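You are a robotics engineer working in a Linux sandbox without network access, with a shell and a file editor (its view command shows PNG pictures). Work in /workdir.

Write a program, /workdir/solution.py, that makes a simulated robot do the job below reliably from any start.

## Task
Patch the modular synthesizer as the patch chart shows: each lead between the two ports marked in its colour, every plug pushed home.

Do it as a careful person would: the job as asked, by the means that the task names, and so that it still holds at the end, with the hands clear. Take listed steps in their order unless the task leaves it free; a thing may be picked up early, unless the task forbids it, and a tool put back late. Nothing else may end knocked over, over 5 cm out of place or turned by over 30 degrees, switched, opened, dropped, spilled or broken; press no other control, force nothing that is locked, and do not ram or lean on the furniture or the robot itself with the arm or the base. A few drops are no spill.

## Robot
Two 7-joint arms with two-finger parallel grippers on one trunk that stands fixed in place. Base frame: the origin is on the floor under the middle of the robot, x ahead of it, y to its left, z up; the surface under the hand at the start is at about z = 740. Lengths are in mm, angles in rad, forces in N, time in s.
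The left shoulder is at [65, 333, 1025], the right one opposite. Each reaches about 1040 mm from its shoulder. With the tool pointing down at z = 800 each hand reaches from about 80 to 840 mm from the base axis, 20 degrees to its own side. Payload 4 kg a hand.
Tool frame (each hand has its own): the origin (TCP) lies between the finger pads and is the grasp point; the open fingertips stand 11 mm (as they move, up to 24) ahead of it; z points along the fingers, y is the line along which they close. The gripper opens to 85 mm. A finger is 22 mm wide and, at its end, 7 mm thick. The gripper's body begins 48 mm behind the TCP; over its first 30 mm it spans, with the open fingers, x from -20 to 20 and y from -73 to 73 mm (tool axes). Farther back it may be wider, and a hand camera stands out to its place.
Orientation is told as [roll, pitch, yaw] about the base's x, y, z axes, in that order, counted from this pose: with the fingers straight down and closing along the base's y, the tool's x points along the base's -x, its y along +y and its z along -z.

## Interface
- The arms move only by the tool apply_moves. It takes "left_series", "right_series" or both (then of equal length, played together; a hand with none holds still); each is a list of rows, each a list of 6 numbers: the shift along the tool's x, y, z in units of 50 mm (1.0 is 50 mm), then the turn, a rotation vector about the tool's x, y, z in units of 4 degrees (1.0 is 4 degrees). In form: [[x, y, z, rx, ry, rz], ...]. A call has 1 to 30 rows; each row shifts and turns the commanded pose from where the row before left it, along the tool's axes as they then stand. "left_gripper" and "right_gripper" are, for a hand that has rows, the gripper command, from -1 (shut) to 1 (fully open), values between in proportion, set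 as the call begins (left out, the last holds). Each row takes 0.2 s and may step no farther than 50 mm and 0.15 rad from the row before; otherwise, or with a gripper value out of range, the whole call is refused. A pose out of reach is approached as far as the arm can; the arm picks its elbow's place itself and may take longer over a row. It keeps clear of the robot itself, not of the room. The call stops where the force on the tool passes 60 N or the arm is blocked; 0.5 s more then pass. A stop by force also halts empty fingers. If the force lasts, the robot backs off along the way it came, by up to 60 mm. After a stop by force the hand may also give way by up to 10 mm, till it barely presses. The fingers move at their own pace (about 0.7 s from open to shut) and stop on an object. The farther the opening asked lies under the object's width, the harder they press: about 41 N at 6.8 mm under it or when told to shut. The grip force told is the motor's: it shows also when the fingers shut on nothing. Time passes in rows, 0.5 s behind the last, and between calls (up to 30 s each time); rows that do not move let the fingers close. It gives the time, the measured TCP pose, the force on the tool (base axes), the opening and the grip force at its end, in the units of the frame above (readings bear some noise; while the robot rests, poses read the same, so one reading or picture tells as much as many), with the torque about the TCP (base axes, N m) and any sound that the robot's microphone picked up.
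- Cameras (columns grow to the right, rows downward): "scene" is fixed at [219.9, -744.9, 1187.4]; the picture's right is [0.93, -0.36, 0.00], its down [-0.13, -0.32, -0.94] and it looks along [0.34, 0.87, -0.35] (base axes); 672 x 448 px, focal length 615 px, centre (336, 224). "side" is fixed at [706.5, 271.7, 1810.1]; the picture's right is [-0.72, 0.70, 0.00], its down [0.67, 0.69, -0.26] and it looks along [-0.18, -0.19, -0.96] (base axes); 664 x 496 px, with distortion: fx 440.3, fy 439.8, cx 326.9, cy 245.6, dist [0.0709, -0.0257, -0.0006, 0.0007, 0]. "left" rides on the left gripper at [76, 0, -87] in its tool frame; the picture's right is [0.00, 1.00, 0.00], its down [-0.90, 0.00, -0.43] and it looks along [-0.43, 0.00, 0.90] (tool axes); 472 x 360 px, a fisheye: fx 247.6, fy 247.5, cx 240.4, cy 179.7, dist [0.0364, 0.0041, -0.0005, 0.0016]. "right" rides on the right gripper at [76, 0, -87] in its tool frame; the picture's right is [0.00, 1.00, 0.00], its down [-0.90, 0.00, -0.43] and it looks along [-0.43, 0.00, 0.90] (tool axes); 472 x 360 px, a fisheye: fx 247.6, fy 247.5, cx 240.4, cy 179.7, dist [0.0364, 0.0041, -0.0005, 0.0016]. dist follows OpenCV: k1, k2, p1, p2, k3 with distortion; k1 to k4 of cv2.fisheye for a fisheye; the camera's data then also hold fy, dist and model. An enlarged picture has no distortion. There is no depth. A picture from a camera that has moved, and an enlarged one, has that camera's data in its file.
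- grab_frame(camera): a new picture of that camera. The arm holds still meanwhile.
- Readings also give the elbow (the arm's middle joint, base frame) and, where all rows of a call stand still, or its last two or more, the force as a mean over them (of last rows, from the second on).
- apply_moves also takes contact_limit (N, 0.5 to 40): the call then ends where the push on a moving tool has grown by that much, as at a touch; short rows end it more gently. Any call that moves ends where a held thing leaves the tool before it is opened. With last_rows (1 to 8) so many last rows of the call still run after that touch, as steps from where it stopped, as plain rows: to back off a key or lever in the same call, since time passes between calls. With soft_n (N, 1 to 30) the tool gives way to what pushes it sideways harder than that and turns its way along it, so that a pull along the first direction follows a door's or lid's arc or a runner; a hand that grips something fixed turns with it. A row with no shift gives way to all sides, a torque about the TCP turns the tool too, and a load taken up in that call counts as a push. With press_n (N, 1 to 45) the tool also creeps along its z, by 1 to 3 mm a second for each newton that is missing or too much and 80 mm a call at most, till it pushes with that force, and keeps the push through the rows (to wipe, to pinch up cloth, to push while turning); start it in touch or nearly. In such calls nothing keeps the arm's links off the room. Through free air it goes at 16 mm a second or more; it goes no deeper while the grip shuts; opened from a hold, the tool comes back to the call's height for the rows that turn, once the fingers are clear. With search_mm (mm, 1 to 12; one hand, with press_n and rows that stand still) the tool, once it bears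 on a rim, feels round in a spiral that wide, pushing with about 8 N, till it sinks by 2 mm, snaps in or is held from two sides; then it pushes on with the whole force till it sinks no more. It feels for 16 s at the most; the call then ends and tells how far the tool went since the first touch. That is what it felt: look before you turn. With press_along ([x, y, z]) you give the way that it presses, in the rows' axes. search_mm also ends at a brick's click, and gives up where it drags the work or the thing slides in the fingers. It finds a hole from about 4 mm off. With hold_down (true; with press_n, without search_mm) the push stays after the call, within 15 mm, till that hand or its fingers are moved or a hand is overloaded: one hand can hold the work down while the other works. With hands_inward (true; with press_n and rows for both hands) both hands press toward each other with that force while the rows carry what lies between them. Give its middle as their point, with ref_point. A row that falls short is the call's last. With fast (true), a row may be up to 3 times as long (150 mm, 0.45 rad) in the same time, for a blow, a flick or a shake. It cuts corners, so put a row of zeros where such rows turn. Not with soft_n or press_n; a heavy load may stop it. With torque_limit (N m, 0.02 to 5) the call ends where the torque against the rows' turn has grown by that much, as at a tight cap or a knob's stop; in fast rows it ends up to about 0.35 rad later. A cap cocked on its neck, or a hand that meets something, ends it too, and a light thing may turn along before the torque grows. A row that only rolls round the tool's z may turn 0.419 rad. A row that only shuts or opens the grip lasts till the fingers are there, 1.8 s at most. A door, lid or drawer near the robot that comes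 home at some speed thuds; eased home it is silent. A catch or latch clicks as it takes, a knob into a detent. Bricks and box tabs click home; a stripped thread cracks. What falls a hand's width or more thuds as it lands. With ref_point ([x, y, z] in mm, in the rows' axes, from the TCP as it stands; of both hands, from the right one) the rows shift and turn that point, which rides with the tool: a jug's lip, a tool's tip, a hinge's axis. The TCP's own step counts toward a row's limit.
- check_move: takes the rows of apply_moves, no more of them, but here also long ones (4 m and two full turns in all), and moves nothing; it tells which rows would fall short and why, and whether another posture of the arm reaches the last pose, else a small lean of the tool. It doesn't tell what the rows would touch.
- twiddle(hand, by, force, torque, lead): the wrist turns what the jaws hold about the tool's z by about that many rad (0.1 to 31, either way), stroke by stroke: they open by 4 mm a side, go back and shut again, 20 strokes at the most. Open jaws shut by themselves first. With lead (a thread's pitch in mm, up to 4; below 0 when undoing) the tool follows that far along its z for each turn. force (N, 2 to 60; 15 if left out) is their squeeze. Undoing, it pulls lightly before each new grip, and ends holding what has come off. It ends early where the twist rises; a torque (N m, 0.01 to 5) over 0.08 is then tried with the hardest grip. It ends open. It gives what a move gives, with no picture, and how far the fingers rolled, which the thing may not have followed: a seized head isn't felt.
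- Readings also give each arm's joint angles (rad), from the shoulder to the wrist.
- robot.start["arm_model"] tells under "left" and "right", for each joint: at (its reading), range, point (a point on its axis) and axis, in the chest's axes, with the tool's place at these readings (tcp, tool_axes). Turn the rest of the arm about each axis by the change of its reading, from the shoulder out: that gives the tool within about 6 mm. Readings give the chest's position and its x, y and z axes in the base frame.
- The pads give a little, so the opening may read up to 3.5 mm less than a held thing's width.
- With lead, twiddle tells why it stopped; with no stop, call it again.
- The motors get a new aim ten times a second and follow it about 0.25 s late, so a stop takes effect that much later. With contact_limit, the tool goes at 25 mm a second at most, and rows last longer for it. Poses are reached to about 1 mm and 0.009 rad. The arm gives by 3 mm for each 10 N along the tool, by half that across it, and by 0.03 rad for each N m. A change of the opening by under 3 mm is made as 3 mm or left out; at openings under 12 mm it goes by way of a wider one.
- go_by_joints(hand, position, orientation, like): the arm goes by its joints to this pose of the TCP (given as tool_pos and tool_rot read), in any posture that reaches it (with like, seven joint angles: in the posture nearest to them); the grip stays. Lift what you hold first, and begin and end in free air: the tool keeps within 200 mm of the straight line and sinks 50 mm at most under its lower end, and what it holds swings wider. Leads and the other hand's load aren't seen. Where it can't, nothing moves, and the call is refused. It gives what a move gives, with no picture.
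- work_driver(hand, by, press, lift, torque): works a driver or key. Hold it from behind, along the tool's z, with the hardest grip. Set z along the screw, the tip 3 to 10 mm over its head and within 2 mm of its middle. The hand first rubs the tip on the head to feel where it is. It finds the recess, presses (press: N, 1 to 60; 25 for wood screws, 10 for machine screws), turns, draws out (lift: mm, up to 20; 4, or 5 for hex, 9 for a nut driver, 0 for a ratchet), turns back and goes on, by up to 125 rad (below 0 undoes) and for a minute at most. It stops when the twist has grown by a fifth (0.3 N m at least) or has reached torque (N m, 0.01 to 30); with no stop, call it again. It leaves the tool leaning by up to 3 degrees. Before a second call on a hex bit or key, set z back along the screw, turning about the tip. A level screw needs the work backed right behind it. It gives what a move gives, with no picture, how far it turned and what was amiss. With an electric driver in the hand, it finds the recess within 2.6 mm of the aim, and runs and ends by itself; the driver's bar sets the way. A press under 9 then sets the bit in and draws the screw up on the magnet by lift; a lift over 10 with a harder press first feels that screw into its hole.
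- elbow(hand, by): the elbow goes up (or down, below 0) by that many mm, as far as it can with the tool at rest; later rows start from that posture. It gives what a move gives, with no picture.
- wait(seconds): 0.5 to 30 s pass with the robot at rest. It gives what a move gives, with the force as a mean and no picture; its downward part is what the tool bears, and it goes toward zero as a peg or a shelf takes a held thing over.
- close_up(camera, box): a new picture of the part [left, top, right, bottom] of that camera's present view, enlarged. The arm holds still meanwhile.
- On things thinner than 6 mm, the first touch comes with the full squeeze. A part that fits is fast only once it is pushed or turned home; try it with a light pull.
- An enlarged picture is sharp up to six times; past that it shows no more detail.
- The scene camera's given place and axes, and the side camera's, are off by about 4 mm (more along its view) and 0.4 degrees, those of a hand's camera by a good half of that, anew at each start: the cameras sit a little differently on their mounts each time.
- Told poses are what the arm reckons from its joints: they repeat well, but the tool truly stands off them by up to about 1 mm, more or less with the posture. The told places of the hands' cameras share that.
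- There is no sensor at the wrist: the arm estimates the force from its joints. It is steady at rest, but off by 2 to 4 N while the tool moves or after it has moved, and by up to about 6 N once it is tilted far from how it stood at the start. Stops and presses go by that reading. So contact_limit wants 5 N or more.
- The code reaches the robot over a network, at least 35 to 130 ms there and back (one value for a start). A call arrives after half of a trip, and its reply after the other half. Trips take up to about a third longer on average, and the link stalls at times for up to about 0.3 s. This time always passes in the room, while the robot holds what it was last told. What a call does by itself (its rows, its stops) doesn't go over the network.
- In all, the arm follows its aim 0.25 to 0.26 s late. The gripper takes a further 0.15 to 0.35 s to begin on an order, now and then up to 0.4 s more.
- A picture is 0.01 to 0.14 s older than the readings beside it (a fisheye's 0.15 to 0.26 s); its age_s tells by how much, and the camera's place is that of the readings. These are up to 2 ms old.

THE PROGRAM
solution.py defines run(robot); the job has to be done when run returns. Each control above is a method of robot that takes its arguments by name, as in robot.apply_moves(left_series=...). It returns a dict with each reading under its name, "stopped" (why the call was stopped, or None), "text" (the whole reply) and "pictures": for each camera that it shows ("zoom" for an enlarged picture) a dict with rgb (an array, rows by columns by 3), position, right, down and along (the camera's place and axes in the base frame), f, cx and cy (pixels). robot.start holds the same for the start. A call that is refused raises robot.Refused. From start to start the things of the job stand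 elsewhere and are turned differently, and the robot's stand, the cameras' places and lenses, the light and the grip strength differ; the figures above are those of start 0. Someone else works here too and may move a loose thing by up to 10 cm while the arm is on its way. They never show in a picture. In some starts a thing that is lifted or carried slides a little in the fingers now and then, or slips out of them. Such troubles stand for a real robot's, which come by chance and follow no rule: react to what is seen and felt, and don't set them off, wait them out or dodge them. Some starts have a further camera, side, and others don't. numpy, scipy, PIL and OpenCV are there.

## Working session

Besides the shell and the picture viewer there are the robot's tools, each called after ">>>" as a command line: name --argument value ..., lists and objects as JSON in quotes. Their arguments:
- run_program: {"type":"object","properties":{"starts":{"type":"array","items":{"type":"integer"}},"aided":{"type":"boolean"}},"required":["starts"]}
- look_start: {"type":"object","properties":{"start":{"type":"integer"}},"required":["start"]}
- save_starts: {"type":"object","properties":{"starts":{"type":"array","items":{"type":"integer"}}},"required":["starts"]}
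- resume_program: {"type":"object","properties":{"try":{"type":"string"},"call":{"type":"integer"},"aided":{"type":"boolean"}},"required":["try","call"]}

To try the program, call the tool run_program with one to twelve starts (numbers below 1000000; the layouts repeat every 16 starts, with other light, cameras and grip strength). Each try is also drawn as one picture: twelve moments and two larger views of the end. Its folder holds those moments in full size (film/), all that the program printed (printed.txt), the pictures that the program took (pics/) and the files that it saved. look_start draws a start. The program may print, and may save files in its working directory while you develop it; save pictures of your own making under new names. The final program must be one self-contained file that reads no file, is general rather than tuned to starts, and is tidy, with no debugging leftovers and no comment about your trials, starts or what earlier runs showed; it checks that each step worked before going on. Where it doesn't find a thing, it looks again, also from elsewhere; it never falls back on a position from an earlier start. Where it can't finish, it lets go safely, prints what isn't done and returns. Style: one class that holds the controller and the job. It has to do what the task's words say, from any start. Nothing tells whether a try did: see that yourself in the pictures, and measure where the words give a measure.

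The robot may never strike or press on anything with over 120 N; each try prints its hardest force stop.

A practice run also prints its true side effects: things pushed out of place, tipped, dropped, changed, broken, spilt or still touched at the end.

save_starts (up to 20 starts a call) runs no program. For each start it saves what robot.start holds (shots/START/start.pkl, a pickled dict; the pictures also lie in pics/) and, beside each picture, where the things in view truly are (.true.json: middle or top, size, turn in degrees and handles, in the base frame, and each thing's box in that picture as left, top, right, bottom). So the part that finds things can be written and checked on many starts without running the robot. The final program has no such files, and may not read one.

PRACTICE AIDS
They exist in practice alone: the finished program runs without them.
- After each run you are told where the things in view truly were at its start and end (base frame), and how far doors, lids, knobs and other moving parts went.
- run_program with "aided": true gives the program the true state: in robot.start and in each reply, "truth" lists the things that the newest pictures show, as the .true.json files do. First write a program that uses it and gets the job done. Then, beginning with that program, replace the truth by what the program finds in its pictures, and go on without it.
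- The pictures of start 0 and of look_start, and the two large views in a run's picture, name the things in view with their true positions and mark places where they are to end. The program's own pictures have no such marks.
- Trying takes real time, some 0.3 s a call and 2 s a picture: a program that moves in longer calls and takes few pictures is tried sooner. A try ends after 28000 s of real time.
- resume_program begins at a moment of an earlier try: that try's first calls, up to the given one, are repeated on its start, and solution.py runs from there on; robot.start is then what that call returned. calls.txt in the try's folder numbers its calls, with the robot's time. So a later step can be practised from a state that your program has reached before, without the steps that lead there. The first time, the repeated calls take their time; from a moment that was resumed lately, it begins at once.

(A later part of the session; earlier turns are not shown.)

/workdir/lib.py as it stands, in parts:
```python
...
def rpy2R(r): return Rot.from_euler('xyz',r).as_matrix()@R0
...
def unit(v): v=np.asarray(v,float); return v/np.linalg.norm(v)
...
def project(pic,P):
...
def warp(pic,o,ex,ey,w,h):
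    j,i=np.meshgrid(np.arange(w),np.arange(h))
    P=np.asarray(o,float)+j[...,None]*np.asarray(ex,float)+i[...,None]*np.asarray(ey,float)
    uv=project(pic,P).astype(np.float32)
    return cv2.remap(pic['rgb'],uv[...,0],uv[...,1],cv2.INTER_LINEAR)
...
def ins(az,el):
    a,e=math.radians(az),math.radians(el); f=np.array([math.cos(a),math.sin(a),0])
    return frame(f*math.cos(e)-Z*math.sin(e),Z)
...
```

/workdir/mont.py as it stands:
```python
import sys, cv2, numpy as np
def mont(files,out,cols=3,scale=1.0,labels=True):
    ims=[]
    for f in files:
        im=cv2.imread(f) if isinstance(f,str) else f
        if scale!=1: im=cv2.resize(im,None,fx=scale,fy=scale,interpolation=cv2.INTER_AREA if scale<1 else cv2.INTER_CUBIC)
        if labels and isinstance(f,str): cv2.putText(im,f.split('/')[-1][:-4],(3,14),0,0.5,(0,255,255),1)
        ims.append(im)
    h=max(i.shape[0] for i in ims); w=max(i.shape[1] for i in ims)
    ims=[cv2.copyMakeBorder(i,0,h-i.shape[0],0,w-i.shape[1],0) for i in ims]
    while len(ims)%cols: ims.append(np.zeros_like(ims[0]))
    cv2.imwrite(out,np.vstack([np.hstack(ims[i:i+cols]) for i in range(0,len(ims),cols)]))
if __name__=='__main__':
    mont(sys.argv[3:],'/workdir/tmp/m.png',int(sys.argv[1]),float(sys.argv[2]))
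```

View /workdir/tmp/m.png

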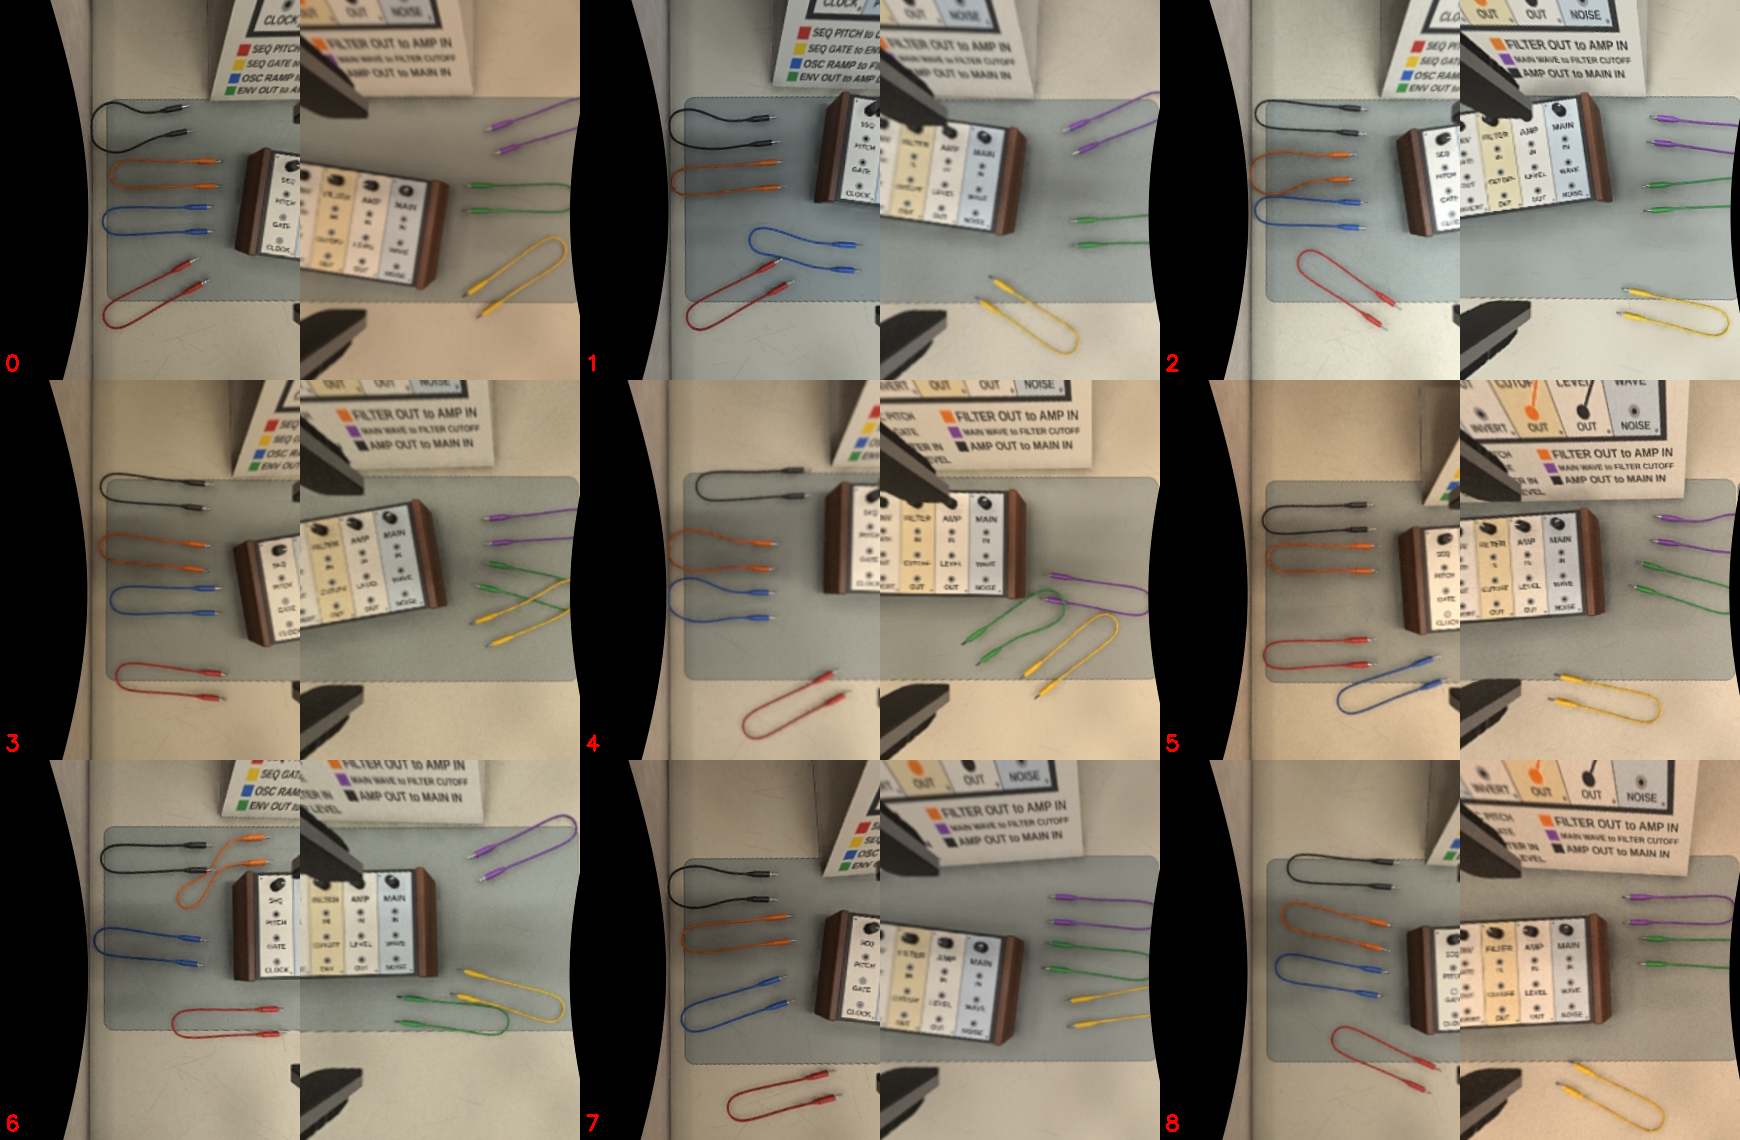

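View /workdir/tmp/m2.png

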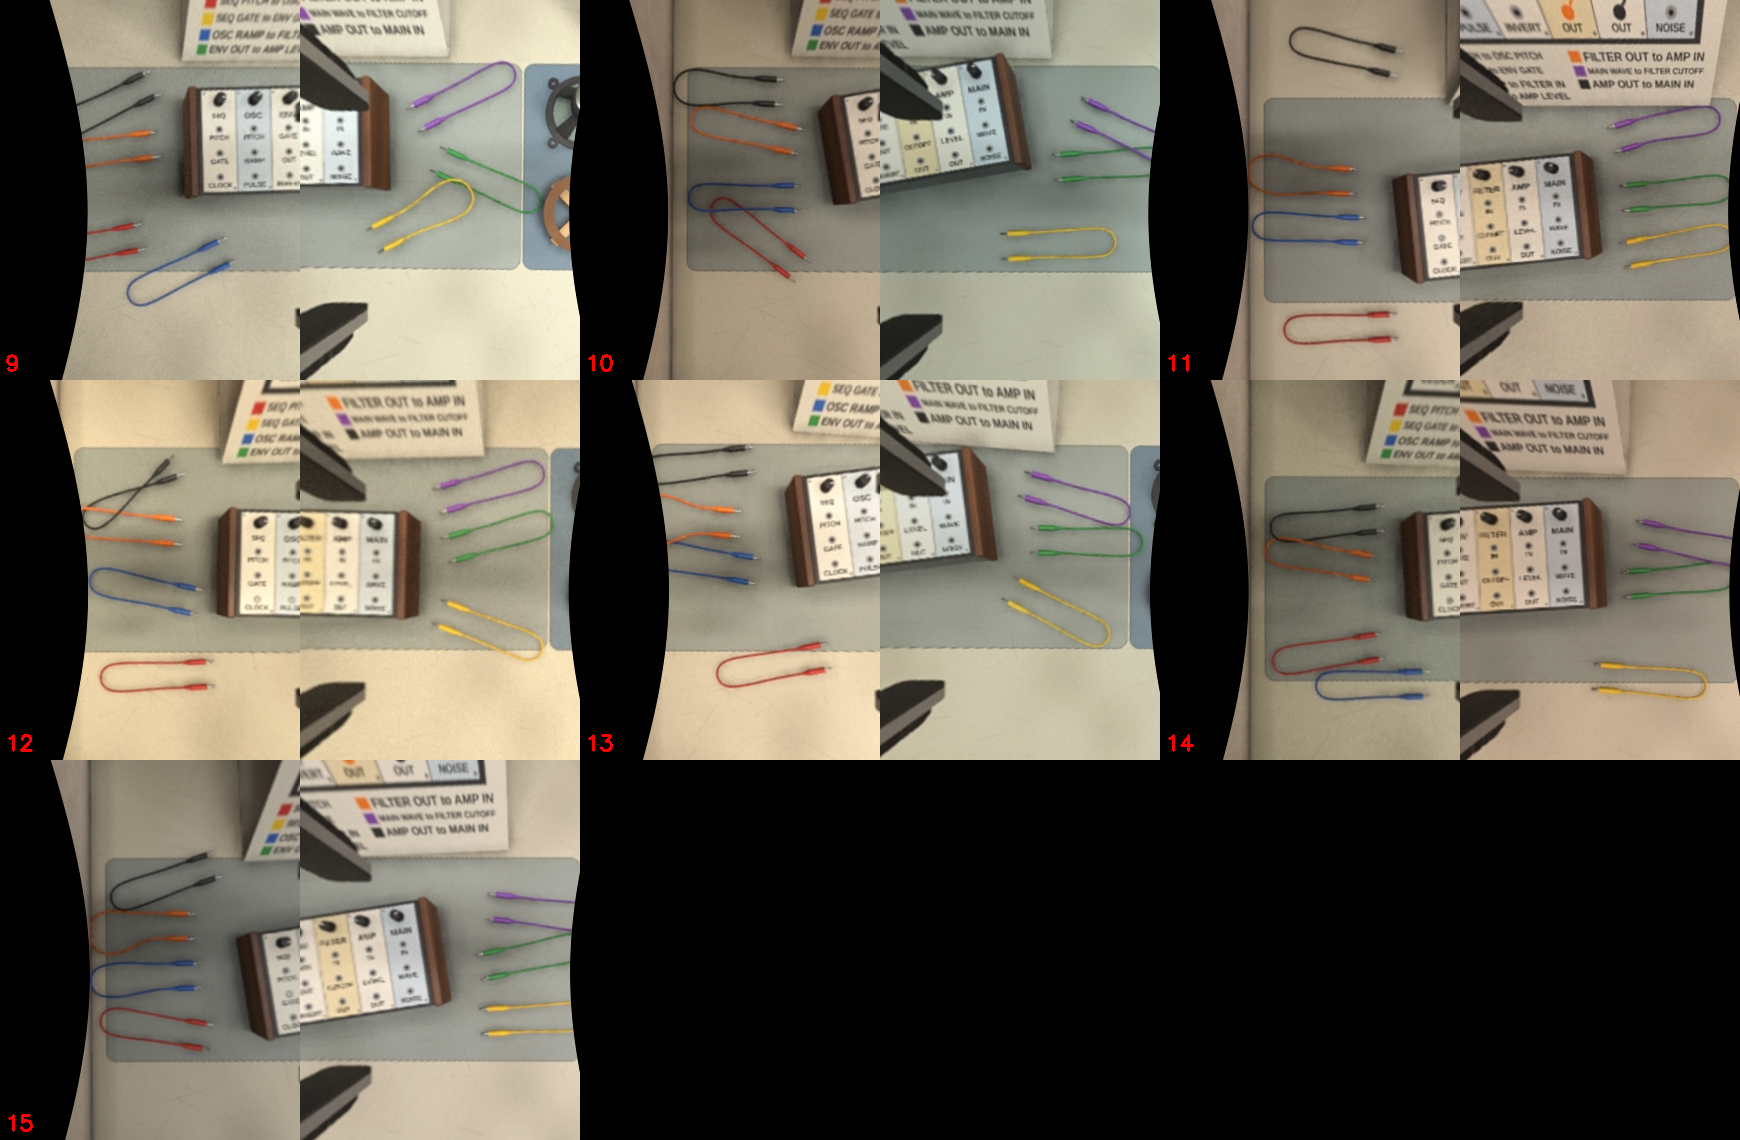

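```bash
cd /workdir
cat > tmp/v2.py <<'E'
import sys; sys.path.insert(0,'/workdir')
from lib import *
from mont import mont
from scipy.optimize import least_squares
def L(i,n): return pickle.load(open(f'/workdir/data/{i}/{n}.pkl','rb'))['pic']
G=np.array([[(c-2.5)*48,(1-r)*33] for c in range(6) for r in range(3)])
def axes(yaw): return np.array([math.sin(yaw),-math.cos(yaw),0]),np.array([math.cos(yaw),math.sin(yaw),0])
def top(pic,c,yaw,hw,hh,s):
    u,v=axes(yaw); w,h=int(2*hw/s)+1,int(2*hh/s)+1
    return warp(pic,c-u*hw+v*hh,u*s,-v*s,w,h)
def lum(im): return np.log(im.astype(np.float32).mean(2)+12)
def tmpl(s):
    u,v=np.meshgrid(np.arange(-160,160.1,0.5),np.arange(100,-100.1,-0.5))
    t=((abs(u)<144)&(v>-56)&(v<92)).astype(np.float32)
    uu=(u%48)-24
    t[np.hypot(uu,v-74)<9]=0
    for r in(-33,0,33): t[np.hypot(uu,v-r)<5]*=0.5
    t=t[(v[:,0]>-64)]
    return cv2.resize(t,None,fx=0.5/s,fy=0.5/s,interpolation=cv2.INTER_AREA)
def coarse(pic):
    s=2; T=tmpl(s); best=(-1,)
    c0=np.array([620,140,789.5])
    for yaw in np.radians(np.arange(-45,46,2.5)):
        im=lum(top(pic,c0,yaw,380,280,s)); r=cv2.matchTemplate(im,T,cv2.TM_CCOEFF_NORMED); _,m,_,(x,y)=cv2.minMaxLoc(r)
        if m>best[0]:
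            u,v=axes(yaw); best=(m,c0+u*(x*s+160-380)+v*(280-y*s-100),yaw)
    return best
def rings(im,s):
    n=int(8/s); y,x=np.mgrid[-n:n+1,-n:n+1]*s; r=np.hypot(x,y); out=0
    for rho in(2,3,4.2,5.4):
        k=(r-rho)*np.exp(-(r-rho)**2/(2*0.6**2)); w=np.exp(-(r-rho)**2/(2*0.6**2)); k-=w*k.sum()/w.sum(); k/=abs(k).sum()
        out=out+cv2.filter2D(im,-1,k.astype(np.float32))**2
    return out
def fine(pic,c,yaw):
    s=0.4
    for it,rad in enumerate((6,2.5,2)):
        im=top(pic,c,yaw,160,100,s); Rr=rings(lum(im),s); pts=[];u,v=axes(yaw); n=int(rad/s)
        for g in G:
            x,y=int(round((g[0]+160)/s)),int(round((100-g[1])/s)); w=Rr[y-n:y+n+1,x-n:x+n+1]; w=cv2.resize(w,None,fx=5,fy=5,interpolation=cv2.INTER_CUBIC)
            _,m,_,(a,b)=cv2.minMaxLoc(w); pts.append(c+u*((x-n+(a-2)/5)*s-160)+v*(100-(y-n+(b-2)/5)*s))
        uv=project(pic,np.array(pts))
        def res(p):
            u,v=axes(p[3]); return (project(pic,p[:3]+G[:,:1]*u+G[:,1:]*v)-uv).ravel()
        o=least_squares(res,np.r_[c,yaw],loss='cauchy',f_scale=0.7,x_scale=[1,1,1,0.01]); c,yaw=o.x[:3],o.x[3]
    return c,yaw,np.hypot(*o.fun.reshape(-1,2).T)
if __name__=='__main__':
    acc=0; out={}
    for i in range(16):
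        t=time.time(); m,c,yaw=coarse(L(i,'S0')); c2,y2,e=fine(L(i,'S0'),c,yaw); 
        c3,y3,e3=fine(L(i,'S1'),c2,y2)
        print(i,round(m,2),c.round(),round(math.degrees(yaw),1),c2.round(1),round(math.degrees(y2),1),np.median(e).round(2),(e>1).sum(),c3.round(1),np.median(e3).round(2),(e3>1).sum(),round(time.time()-t,1))
        out[i]=(c2,y2); acc=acc+top(L(i,'S0'),c2,y2,180,120,0.25).astype(float)
    pickle.dump(out,open('tmp/synth.pkl','wb'))
    cv2.imwrite('tmp/m.png',(acc/16)[:,:,::-1])
E
python3 tmp/v2.py
```

```text
0 0.66 [570.  98. 790.] -7.5 [563.5  98.3 782.5] -8.5 0.77 7 [563.7  99.1 785.2] 0.89 6 1.2
1 0.73 [653.  97. 790.] -7.5 [651.8  99.2 790.8] -7.9 0.1 0 [651.5  98.4 791.1] 0.08 0 0.9
2 0.75 [649.  91. 790.] 7.5 [650.4  90.7 786.8] 8.6 0.08 0 [649.8  89.9 787.1] 0.06 0 0.8
3 0.68 [604.  93. 790.] 10.0 [609.   93.9 784.3] 9.7 0.11 0 [608.4  93.  784.4] 0.08 0 0.8
4 0.79 [650.  89. 790.] -2.5 [651.   89.8 792.7] -1.1 0.12 0 [651.2  89.6 793.9] 0.15 0 0.9
5 0.7 [614.  96. 790.] 2.5 [615.2  94.7 785.4] 3.9 0.1 0 [614.6  95.6 785.7] 0.15 0 0.9
6 0.73 [650. 104. 790.] 0.0 [651.6 104.  789.6] 1.2 0.11 0 [651.2 103.1 789.9] 0.08 0 0.9
7 0.7 [575. 102. 790.] -7.5 [576.2 102.5 792.6] -6.8 0.08 0 [575.7 101.9 793.1] 0.06 0 0.9
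8 0.72 [574.  82. 790.] 2.5 [578.8  83.3 787.4] 2.4 0.09 0 [578.2  82.7 787.5] 0.07 0 0.9
9 0.79 [686. 187. 790.] 2.5 [685.7 187.6 789.8] 1.9 0.07 0 [685.8 186.3 790. ] 0.08 0 0.9
10 0.76 [692.  88. 790.] 10.0 [696.5  89.7 787.5] 9.8 0.07 0 [696.1  89.  788.1] 0.07 0 0.9
11 0.73 [575.  98. 790.] 5.0 [578.9  99.  789.3] 6.0 0.12 0 [578.4  98.9 789.2] 0.12 0 0.9
12 0.75 [622. 134. 790.] -2.5 [623.6 133.7 790.1] -1.1 0.12 0 [623.1 133.2 790.2] 0.1 0 0.9
13 0.78 [689. 139. 790.] 7.5 [689.6 140.  795.2] 7.3 0.12 0 [689.  139.  795.8] 0.1 0 0.9
14 0.75 [628.  88. 790.] 2.5 [629.   88.5 789.4] 3.6 0.13 0 [628.5  88.  789.7] 0.1 0 0.9
15 0.73 [584.  89. 790.] 10.0 [588.   90.2 788.2] 9.4 0.1 0 [587.5  89.6 788.4] 0.09 0 0.9[ WARN:0@16.954] global loadsave.cpp:1063 imwrite_ Unsupported depth image for selected encoder is fallbacked to CV_8U.
```

View /workdir/tmp/m.png

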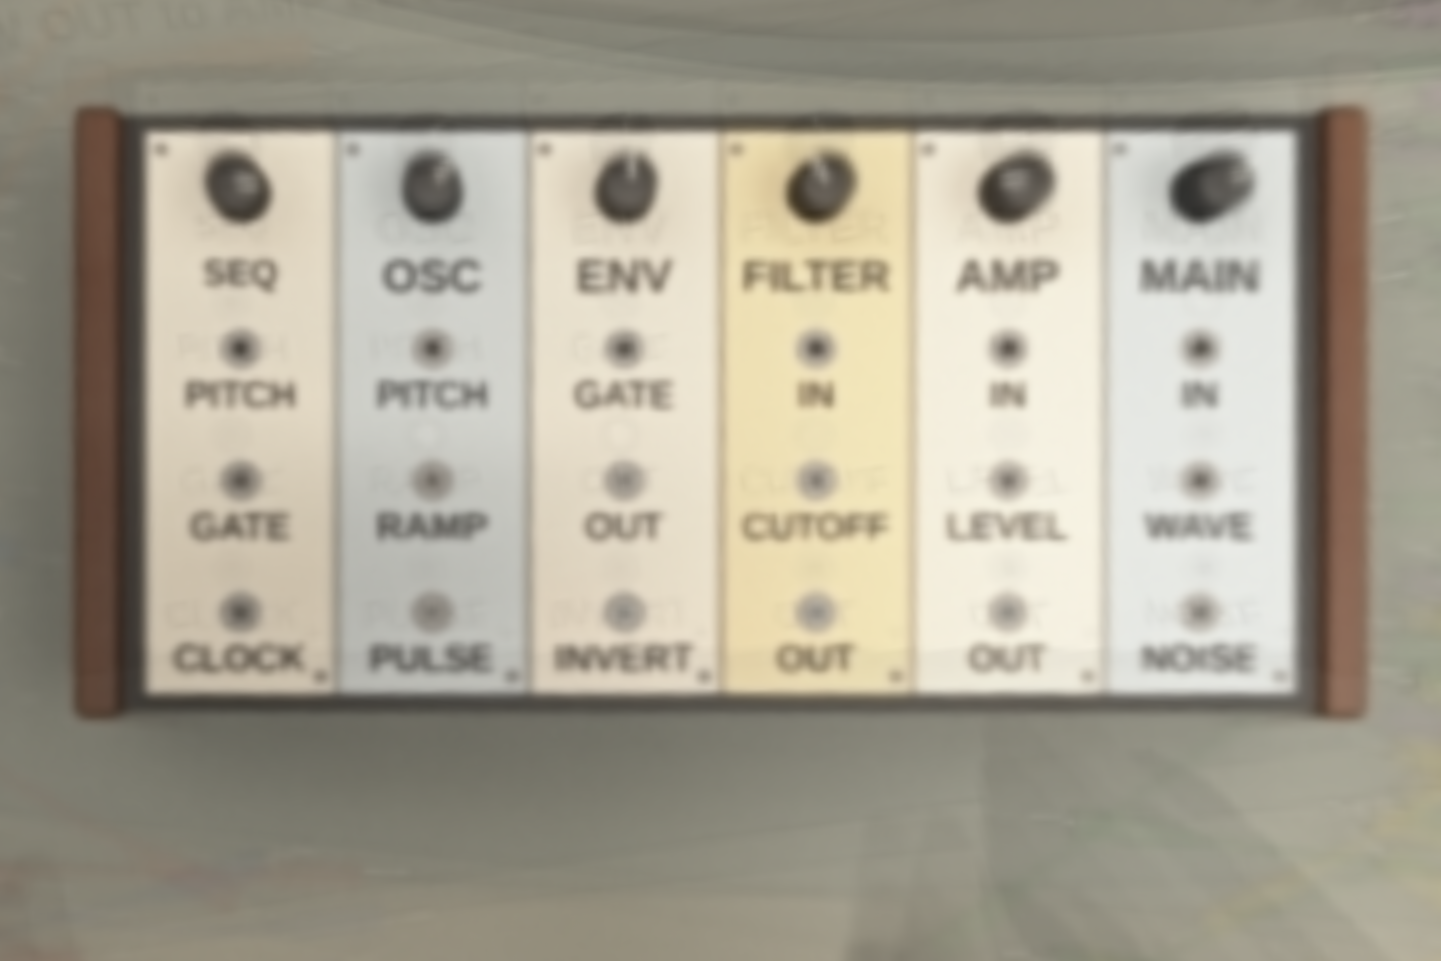

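```bash
cd /workdir; cat > tmp/v3.py <<'E'
import sys; sys.path.insert(0,'/workdir')
from lib import *
from mont import mont
from scipy.optimize import least_squares
from scipy.ndimage import map_coordinates
def calib(o,h,draw=False):
    pic=dict(o['pic']); st=o['state']; p=np.array(st[h+'_tool_pos']); R=rpy2R(st[h+'_tool_rot']); w=st[h+'_width']/2
    g=cv2.GaussianBlur(np.log(pic['rgb'].astype(np.float32).mean(2)+25),(0,0),0.8)
    E=[]
    for s in(-1,1):
        E+=[([11,s*(w+1.5),11],[11,s*(w+5.5),11],[0,0,1]),([9,s*w,11],[-9,s*w,11],[0,-s,0]),([-11,s*w,8],[-11,s*w,-12],[0,-s,0])]
    off=np.zeros(3)
    for rad in(26,6):
        P=[];Q=[];N=[]
        for a,b,n in E:
            pts=p+(np.linspace(a,b,8)-off)@R.T; uv=project(pic,pts); t=unit(uv[-1]-uv[0]); nn=np.array([-t[1],t[0]])
            if nn@(project(pic,pts[0]+R@n)-uv[0])<0: nn=-nn
            k=np.arange(-rad,rad+.1,0.25); s=uv[:,None]+k[:,None]*nn
            prof=map_coordinates(g,[s[...,1],s[...,0]],order=1,mode='nearest'); d=np.gradient(prof,axis=1)
            j=d.argmax(1); P+=list(np.linspace(a,b,8)); Q+=list(uv+k[j][:,None]*nn); N+=[nn]*8
        P,Q,N=map(np.array,(P,Q,N))
        r=least_squares(lambda x:((project(pic,p+(P-x)@R.T)-Q)*N).sum(1),off,loss='cauchy',f_scale=0.8); off=r.x
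    im=pic['rgb'][:,:,::-1].copy()
    for q in Q: cv2.circle(im,tuple(int(x) for x in q.round()),1,(0,0,255),-1)
    for q in project(pic,p+(P-off)@R.T): cv2.circle(im,tuple(int(x) for x in q.round()),1,(0,255,0),-1)
    return off,np.median(r.fun.reshape(6,8),1),im
S=pickle.load(open('tmp/synth.pkl','rb')); ims=[]; O=[]
for i in range(16):
    for h in('left','right'):
        off,e,im=calib(pickle.load(open(f'data/{i}/{h[0].upper()}f.pkl','rb')),h); ims.append(im[100:380]); O.append(off)
        print(i,h,off.round(1),e.round(1), (S[i][0][2]+(ins(0,75)@off)[2]).round(1) if h=='left' else '')
print(np.mean(O,0),np.std(O,0))
mont(ims[:6],'tmp/m.png',3)
E
python3 tmp/v3.py
```

```text
0 left [ 2.6  0.1 -0.6] [ 0.2 -5.1  0.2  0.2 -5.3  0.2] 783.7
0 right [-0.8 -0.4  2.4] [ 0.1 -0.1  5.2  0.5 -0.2  4.5] 
1 left [ 0.6 -0.6  0.7] [-4.5  0.4 -0.8 -0.2 -0.3  0. ] 790.3
1 right [ 0.5 -2.8  0.3] [ 0.7 -0.3  4.7 -0.  -5.5  0.2] 
2 left [ 4.1  1.3 -2.8] [ 0.4 -3.6  0.3 -0.7  1.  -0.2] 790.6
2 right [-0.6  0.9 -2. ] [-0.5 -0.1  5.   0.4 -3.6  0.3] 
3 left [ 1.9 -0.5 -0.3] [-0.4 -5.6  0.2  0.6 -5.6  0.2] 785.1
3 right [-0.6  0.3  1.9] [ 3.9 -0.2  0.2  5.5 -0.7  0.3] 
4 left [1.1 0.4 2.7] [ 5.6 -2.5  0.3  0.   0.4 -0.1] 790.3
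4 right [-0.  -1.  -0.9] [ 2.2 -0.5  2.5  0.2 -5.4  0.2] 
5 left [ 2.4  2.3 -2.5] [ 0.4 -0.2  5.  -0.1 -5.1  0.3] 788.4
5 right [ 4.4  1.2 -4.3] [-0.1 -0.1  0.1  6.3  0.1 -0.2] 
6 left [ 0.5 -1.3  0.8] [-0.2 -0.2  4.8  0.5 -4.1  0.4] 789.0
6 right [-0.  -1.2 -0.5] [ 0.2 -0.2 -0.1  6.1 -0.3  0.2] 
7 left [-0.   1.5  2.7] [ 5.8 -0.1  0.1  5.8 -1.1  0.3] 790.0
7 right [0.7 0.1 2.8] [ 4.8 -0.4  0.4  4.8 -1.   0.5] 
8 left [ 2.8  0.4 -1.5] [ 5.  -0.4  0.3  5.3 -0.4  0.6] 789.6
8 right [-0.7 -0.3  1.8] [ 6.5  0.1 -0.1  6.5 -1.2  0.3] 
9 left [0.9 0.6 0.2] [ 6.5 -0.5  0.3  1.3  0.2 -0.1] 789.8
9 right [-1.3  1.   2.8] [ 0.8 -0.1  5.9  0.3 -0.1  4.2] 
10 left [2.6 0.3 0. ] [ 5.2 -0.8  0.4  5.5 -0.1  0.1] 788.1
10 right [-2.8 -1.7  3.8] [-0.7 -0.3  0.1  6.3  0.2 -0.2] 
11 left [ 0.7 -0.5  0.3] [ 5.2 -0.   0.1  5.5 -1.4  0.5] 789.3
11 right [ 3.9  1.2 -2.3] [ 0.3 -3.9  0.2  0.  -0.1  4.6] 
12 left [0.6 0.5 0.9] [ 5.9 -0.2  0.2  5.9 -0.4  0.3] 789.4
12 right [1.2 0.4 0.6] [-0.3 -5.9  0.1  0.7 -5.   0.1] 
13 left [-1.   0.1  5.9] [-0.1 -5.5  0.2  0.3 -0.4  5.3] 789.2
13 right [ 1.7  1.3 -0.4] [-0.5 -0.1  5.   0.5 -4.7  0.3] 
14 left [ 1.4 -1.8  0.5] [ 5.7 -0.5  0.3  5.2 -0.3  0.1] 789.3
14 right [ 1.9 -0.1  2.2] [-0.3 -5.1  0.3  0.4 -0.1  4.9] 
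15 left [ 2.2 -1.3  0.1] [ 4.6 -0.5  0.3  4.6 -1.9  0.3] 788.6
15 right [-0.9  0.2  0.5] [ 0.4 -4.6  0.2  0.1 -0.2  5.3] 
[0.93331986 0.02351178 0.49108046] [1.64559662 1.08699074 2.08948122]
```

View /workdir/tmp/m.png

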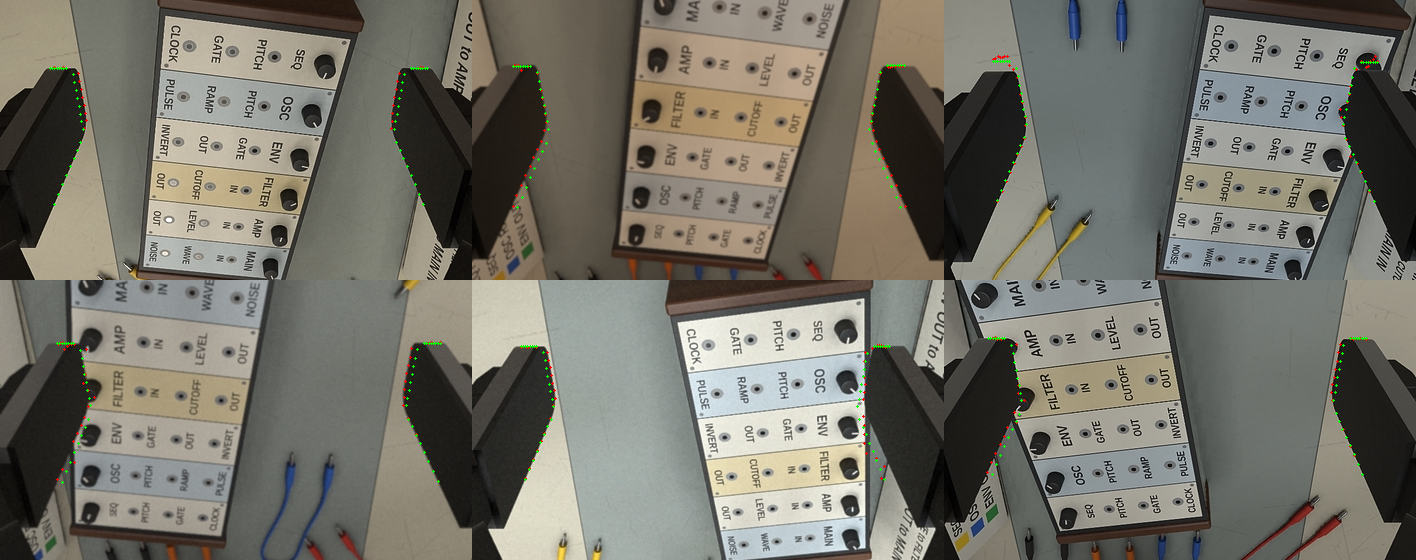

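```bash
cd /workdir; cat > tmp/v3.py <<'E'
import sys; sys.path.insert(0,'/workdir')
from lib import *
from mont import mont
from scipy.optimize import least_squares
from scipy.ndimage import map_coordinates
def edges(w,m):
    zt,xa,xb,dy=m; E=[]
    for s in(-1,1):
        y=s*(w+dy); E+=[([xa,s*(w+1.5),zt],[xa,s*(w+5.5),zt],[0,0,1]),([xa-2,y,zt],[xb+2,y,zt],[0,-s,0]),([xb,y,zt-3],[xb,y,-12],[0,-s,0])]
    return E
def calib(o,h,m):
    pic=dict(o['pic']); st=o['state']; p=np.array(st[h+'_tool_pos']); R=rpy2R(st[h+'_tool_rot']); w=st[h+'_width']/2
    g=cv2.GaussianBlur(pic['rgb'].astype(np.float32).mean(2),(0,0),0.8)
    off=np.zeros(3); E=edges(w,m)
    for rad in(26,8):
        P=[];Q=[];N=[]
        for a,b,n in E:
            pts=p+(np.linspace(a,b,8)-off)@R.T; uv=project(pic,pts); t=unit(uv[-1]-uv[0]); nn=np.array([-t[1],t[0]])
            if nn@(project(pic,pts[0]+R@n)-uv[0])<0: nn=-nn
            k=np.arange(-rad,rad+.1,0.25); s=uv[:,None]+k[:,None]*nn
            prof=map_coordinates(g,[s[...,1],s[...,0]],order=1,mode='nearest'); d=np.gradient(prof,axis=1)
            j=d.argmax(1); P+=list(np.linspace(a,b,8)); Q+=list(uv+k[j][:,None]*nn); N+=[nn]*8
        P,Q,N=map(np.array,(P,Q,N))
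        r=least_squares(lambda x:((project(pic,p+(P-x)@R.T)-Q)*N).sum(1),off,loss='cauchy',f_scale=3 if rad>10 else 1); off=r.x
    return off,np.median(r.fun.reshape(6,8),1),(pic,p,R,w,Q,N)
S=pickle.load(open('tmp/synth.pkl','rb'))
m=np.array([11,11,-11,0.])
for it in range(3):
    D=[calib(pickle.load(open(f'data/{i}/{h[0].upper()}f.pkl','rb')),h,m) for i in range(16) for h in('left','right')]
    def res(x):
        out=[]
        for k,(_,_,(pic,p,R,w,Q,N)) in enumerate(D):
            P=np.vstack([np.linspace(a,b,8) for a,b,n in edges(w,[x[0],x[1],x[2],x[3]])]); out.append(((project(pic,p+(P-x[4+3*k:7+3*k])@R.T)-Q)*N).sum(1))
        return np.r_[np.concatenate(out),x[4:]*0.2,x[3]*3]
    r=least_squares(res,np.r_[m,np.concatenate([d[0] for d in D])],loss='soft_l1',f_scale=0.5); m=r.x[:4]; print(m.round(2))
D=[calib(pickle.load(open(f'data/{i}/{h[0].upper()}f.pkl','rb')),h,m) for i in range(16) for h in('left','right')]
for i in range(16): print(i,D[2*i][0].round(1),D[2*i][1].round(1),(S[i][0][2]+(ins(0,75)@D[2*i][0])[2]).round(1),D[2*i+1][0].round(1),D[2*i+1][1].round(1))
print(np.mean([d[0] for d in D],0))
E
python3 tmp/v3.py
```

```text
[ 11.58   8.29 -11.32  -0.03]
[ 11.6    8.14 -11.35  -0.02]
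[ 11.61   8.14 -11.35  -0.02]
0 [ 2.1  0.1 -3.3] [ 0.  -0.  -0.2  0.  -0.  -0.1] 786.2 [-3.7 -0.3  2.8] [-0.6 -0.2  0.1  0.4  0.1 -0.1]
1 [ 0.5 -0.6  1.4] [ 0.2  0.3 -0.3 -0.  -0.9  0.4] 789.6 [-1.2 -2.2 -1. ] [ 0.8 -0.1  0.1 -0.2 -0.1 -0. ]
2 [ 1.1  0.2 -2.3] [-0.1  0.2 -0.4 -0.1 -1.9  0.3] 789.3 [-2.6  1.5 -2.7] [-1.   0.1 -0.2  0.2  0.4 -0.6]
3 [ 1.5 -0.5 -3.3] [-0.5 -0.1  0.1  0.5 -0.1  0. ] 787.9 [-1.1  0.3  2.1] [ 0.   0.  -0.1  0.  -0.1  0. ]
4 [0.7 0.3 2.3] [-0.5 -0.6  0.5  2.2  1.  -0.8] 790.6 [-1.2 -0.5 -2.6] [ 0.9  0.9 -0.6 -0.2 -0.4  0.1]
5 [ 0.6  3.  -3.8] [-0.4  0.  -0.3  0.4 -0.3  0.3] 789.2 [ 4.2  1.2 -3.7] [ 0.2 -0.3  0.4  0.2 -0.1 -0. ]
6 [-1.3 -0.7 -0. ] [-0.5 -0.2  0.1  0.2  0.4 -0.4] 789.3 [-0.4 -1.2 -0.1] [ 0.9  0.  -0.1 -0.3 -0.2  0.1]
7 [-0.6  1.6  2.9] [ 1.2  0.3 -0.3 -0.9 -0.4  0.3] 789.7 [0.3 0.1 2.9] [ 0.4  0.1 -0.2 -0.1 -0.3  0.2]
8 [ 2.3  0.3 -1.3] [-0.  -0.1  0.1 -0.  -0.1  0.3] 789.3 [-1.1 -0.3  2. ] [ 1.5  0.5 -0.4 -0.5 -0.5  0.4]
9 [0.6 0.6 0.6] [-0.2 -0.2  0.2  0.3  0.3 -0.3] 789.4 [-4.1  1.1  3.3] [ 0.1 -0.5  0.4  0.5  0.1 -0. ]
10 [2.3 0.3 0.3] [-0.6 -0.4  0.4  0.7  0.2 -0.3] 787.8 [-3.2 -1.7  4.2] [-0.3 -0.2  0.  -0.   0.2 -0.3]
11 [ 0.3 -0.4  0.4] [ 0.5  0.4 -0.5 -0.5 -0.6  0.3] 789.0 [ 2.1  0.6 -3.2] [ 0.1  0.1 -0.3 -0.2 -0.1 -0.1]
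12 [0.3 0.5 1.2] [ 0.1  0.   0.1  0.1 -0.4  0.3] 789.0 [ 0.8  0.3 -2.4] [-0.4 -0.4  0.2  0.4  0.2 -0.2]
13 [-2.7 -0.5  4.8] [-0.1 -0.2 -0.   0.  -0.1 -0. ] 789.9 [-0.1  1.9 -1.4] [-0.3 -0.   0.2  0.5  0.1  0. ]
14 [ 1.  -1.8  0.6] [-0.4 -0.1  0.   0.3  0.  -0.2] 789.1 [ 0.2 -0.7  1.2] [-0.3 -0.4  0.2  0.6 -0.1 -0.1]
15 [ 1.8 -1.2 -0.1] [ 0.5  0.3 -0.4 -1.  -0.4  0.3] 788.7 [-2.7 -0.4 -0.5] [-0.4  0.1 -0.2  0.1 -0.2  0.1]
[-0.10711505  0.02207815  0.0357424 ]
```

```bash
cd /workdir; cat > tmp/v4.py <<'E'
import sys; sys.path.insert(0,'/workdir')
from lib import *
from mont import mont
def L(i,n): return pickle.load(open(f'/workdir/data/{i}/{n}.pkl','rb'))
G=np.array([[(c-2.5)*48,(1-r)*33] for c in range(6) for r in range(3)])
def chart(rgb):
    g=rgb.astype(np.float32).max(2); bg=cv2.morphologyEx(cv2.GaussianBlur(g,(0,0),1),cv2.MORPH_CLOSE,np.ones((21,21)))
    out=[]
    cs,hi=cv2.findContours((g<0.6*bg).astype(np.uint8),cv2.RETR_CCOMP,cv2.CHAIN_APPROX_SIMPLE)
    for k in range(len(cs)):
        holes=[c for c,h in zip(cs,hi[0]) if h[3]==k and cv2.contourArea(c)>400]
        if not holes: continue
        hull=cv2.convexHull(np.vstack(holes)); q=cv2.approxPolyDP(hull,0.03*cv2.arcLength(hull,True),True).reshape(-1,2).astype(np.float32)
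        if len(q)!=4 or cv2.contourArea(q)<5000: continue
        d=q-q.mean(0); q=q[np.argsort(np.arctan2(d[:,1],d[:,0]))]
        H=cv2.getPerspectiveTransform(q,np.float32([[0,0],[576,0],[576,282],[0,282]])+20)
        out.append(cv2.warpPerspective(rgb,H,(616,322)))
    return out
ims=[]
for i in range(16):
    o=chart(L(i,'C1')['pic']['rgb']); print(i,len(o),len(chart(L(i,'C0')['pic']['rgb'])),end='; '); ims+=[x[:,:,::-1] for x in o]
mont(ims[:5]+[np.mean(ims,0).astype(np.uint8)],'tmp/m.png',3,0.8)
print()
import colorsys
C={}
for i in range(16):
    for n in('La','Lb','Ra','Rb'):
        o=L(i,n); pic=o['pic']; rgb=pic['rgb'].astype(float); wb=np.median((rgb/rgb.mean(2,keepdims=True).clip(1))[rgb.mean(2)>60],0); med=np.median(rgb.mean(2))
        for t in o['truth']:
            if t['name'].endswith('plug'):
                uv=project(pic,t['centre']); x,y=uv.round().astype(int)
                if 10<x<460 and 10<y<400:
                    w=(rgb[y-5:y+6,x-5:x+6]/wb).reshape(-1,3); c=w[np.argsort(np.ptp(w,axis=1))[-20:]].mean(0)
                    h,s,v=colorsys.rgb_to_hsv(*c); C.setdefault(t['name'],[]).append(((h*360+40)%360-40,s,v/med))
for k,v in C.items(): print(k,len(v),np.percentile(v,[2,10,50,90,98],axis=0).T.round(2).tolist())
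E
python3 tmp/v4.py
```

```text
0 1 1; 1 1 1; 2 1 1; 3 1 1; 4 0 1; 5 0 1; 6 1 1; 7 0 1; 8 0 1; 9 1 1; 10 1 1; 11 0 1; 12 1 1; 13 1 1; 14 1 1; 15 0 1; 
red plug 32 [[-2.43, -2.19, -1.49, -0.26, 0.05], [0.55, 0.56, 0.58, 0.61, 0.64], [1.09, 1.19, 1.27, 1.34, 1.39]]
blue plug 43 [[222.95, 223.15, 223.74, 224.37, 224.77], [0.62, 0.62, 0.64, 0.65, 0.66], [1.07, 1.16, 1.39, 1.54, 1.57]]
orange plug 32 [[21.44, 21.71, 22.35, 23.02, 23.41], [0.68, 0.69, 0.71, 0.76, 0.76], [1.27, 1.28, 1.37, 1.61, 1.65]]
green plug 42 [[116.38, 131.32, 133.17, 137.12, 137.46], [0.45, 0.46, 0.48, 0.49, 0.51], [0.77, 0.78, 0.87, 0.97, 1.05]]
yellow plug 33 [[45.74, 46.8, 47.28, 48.02, 48.43], [0.65, 0.66, 0.69, 0.73, 0.73], [1.15, 1.2, 1.28, 1.34, 1.4]]
```

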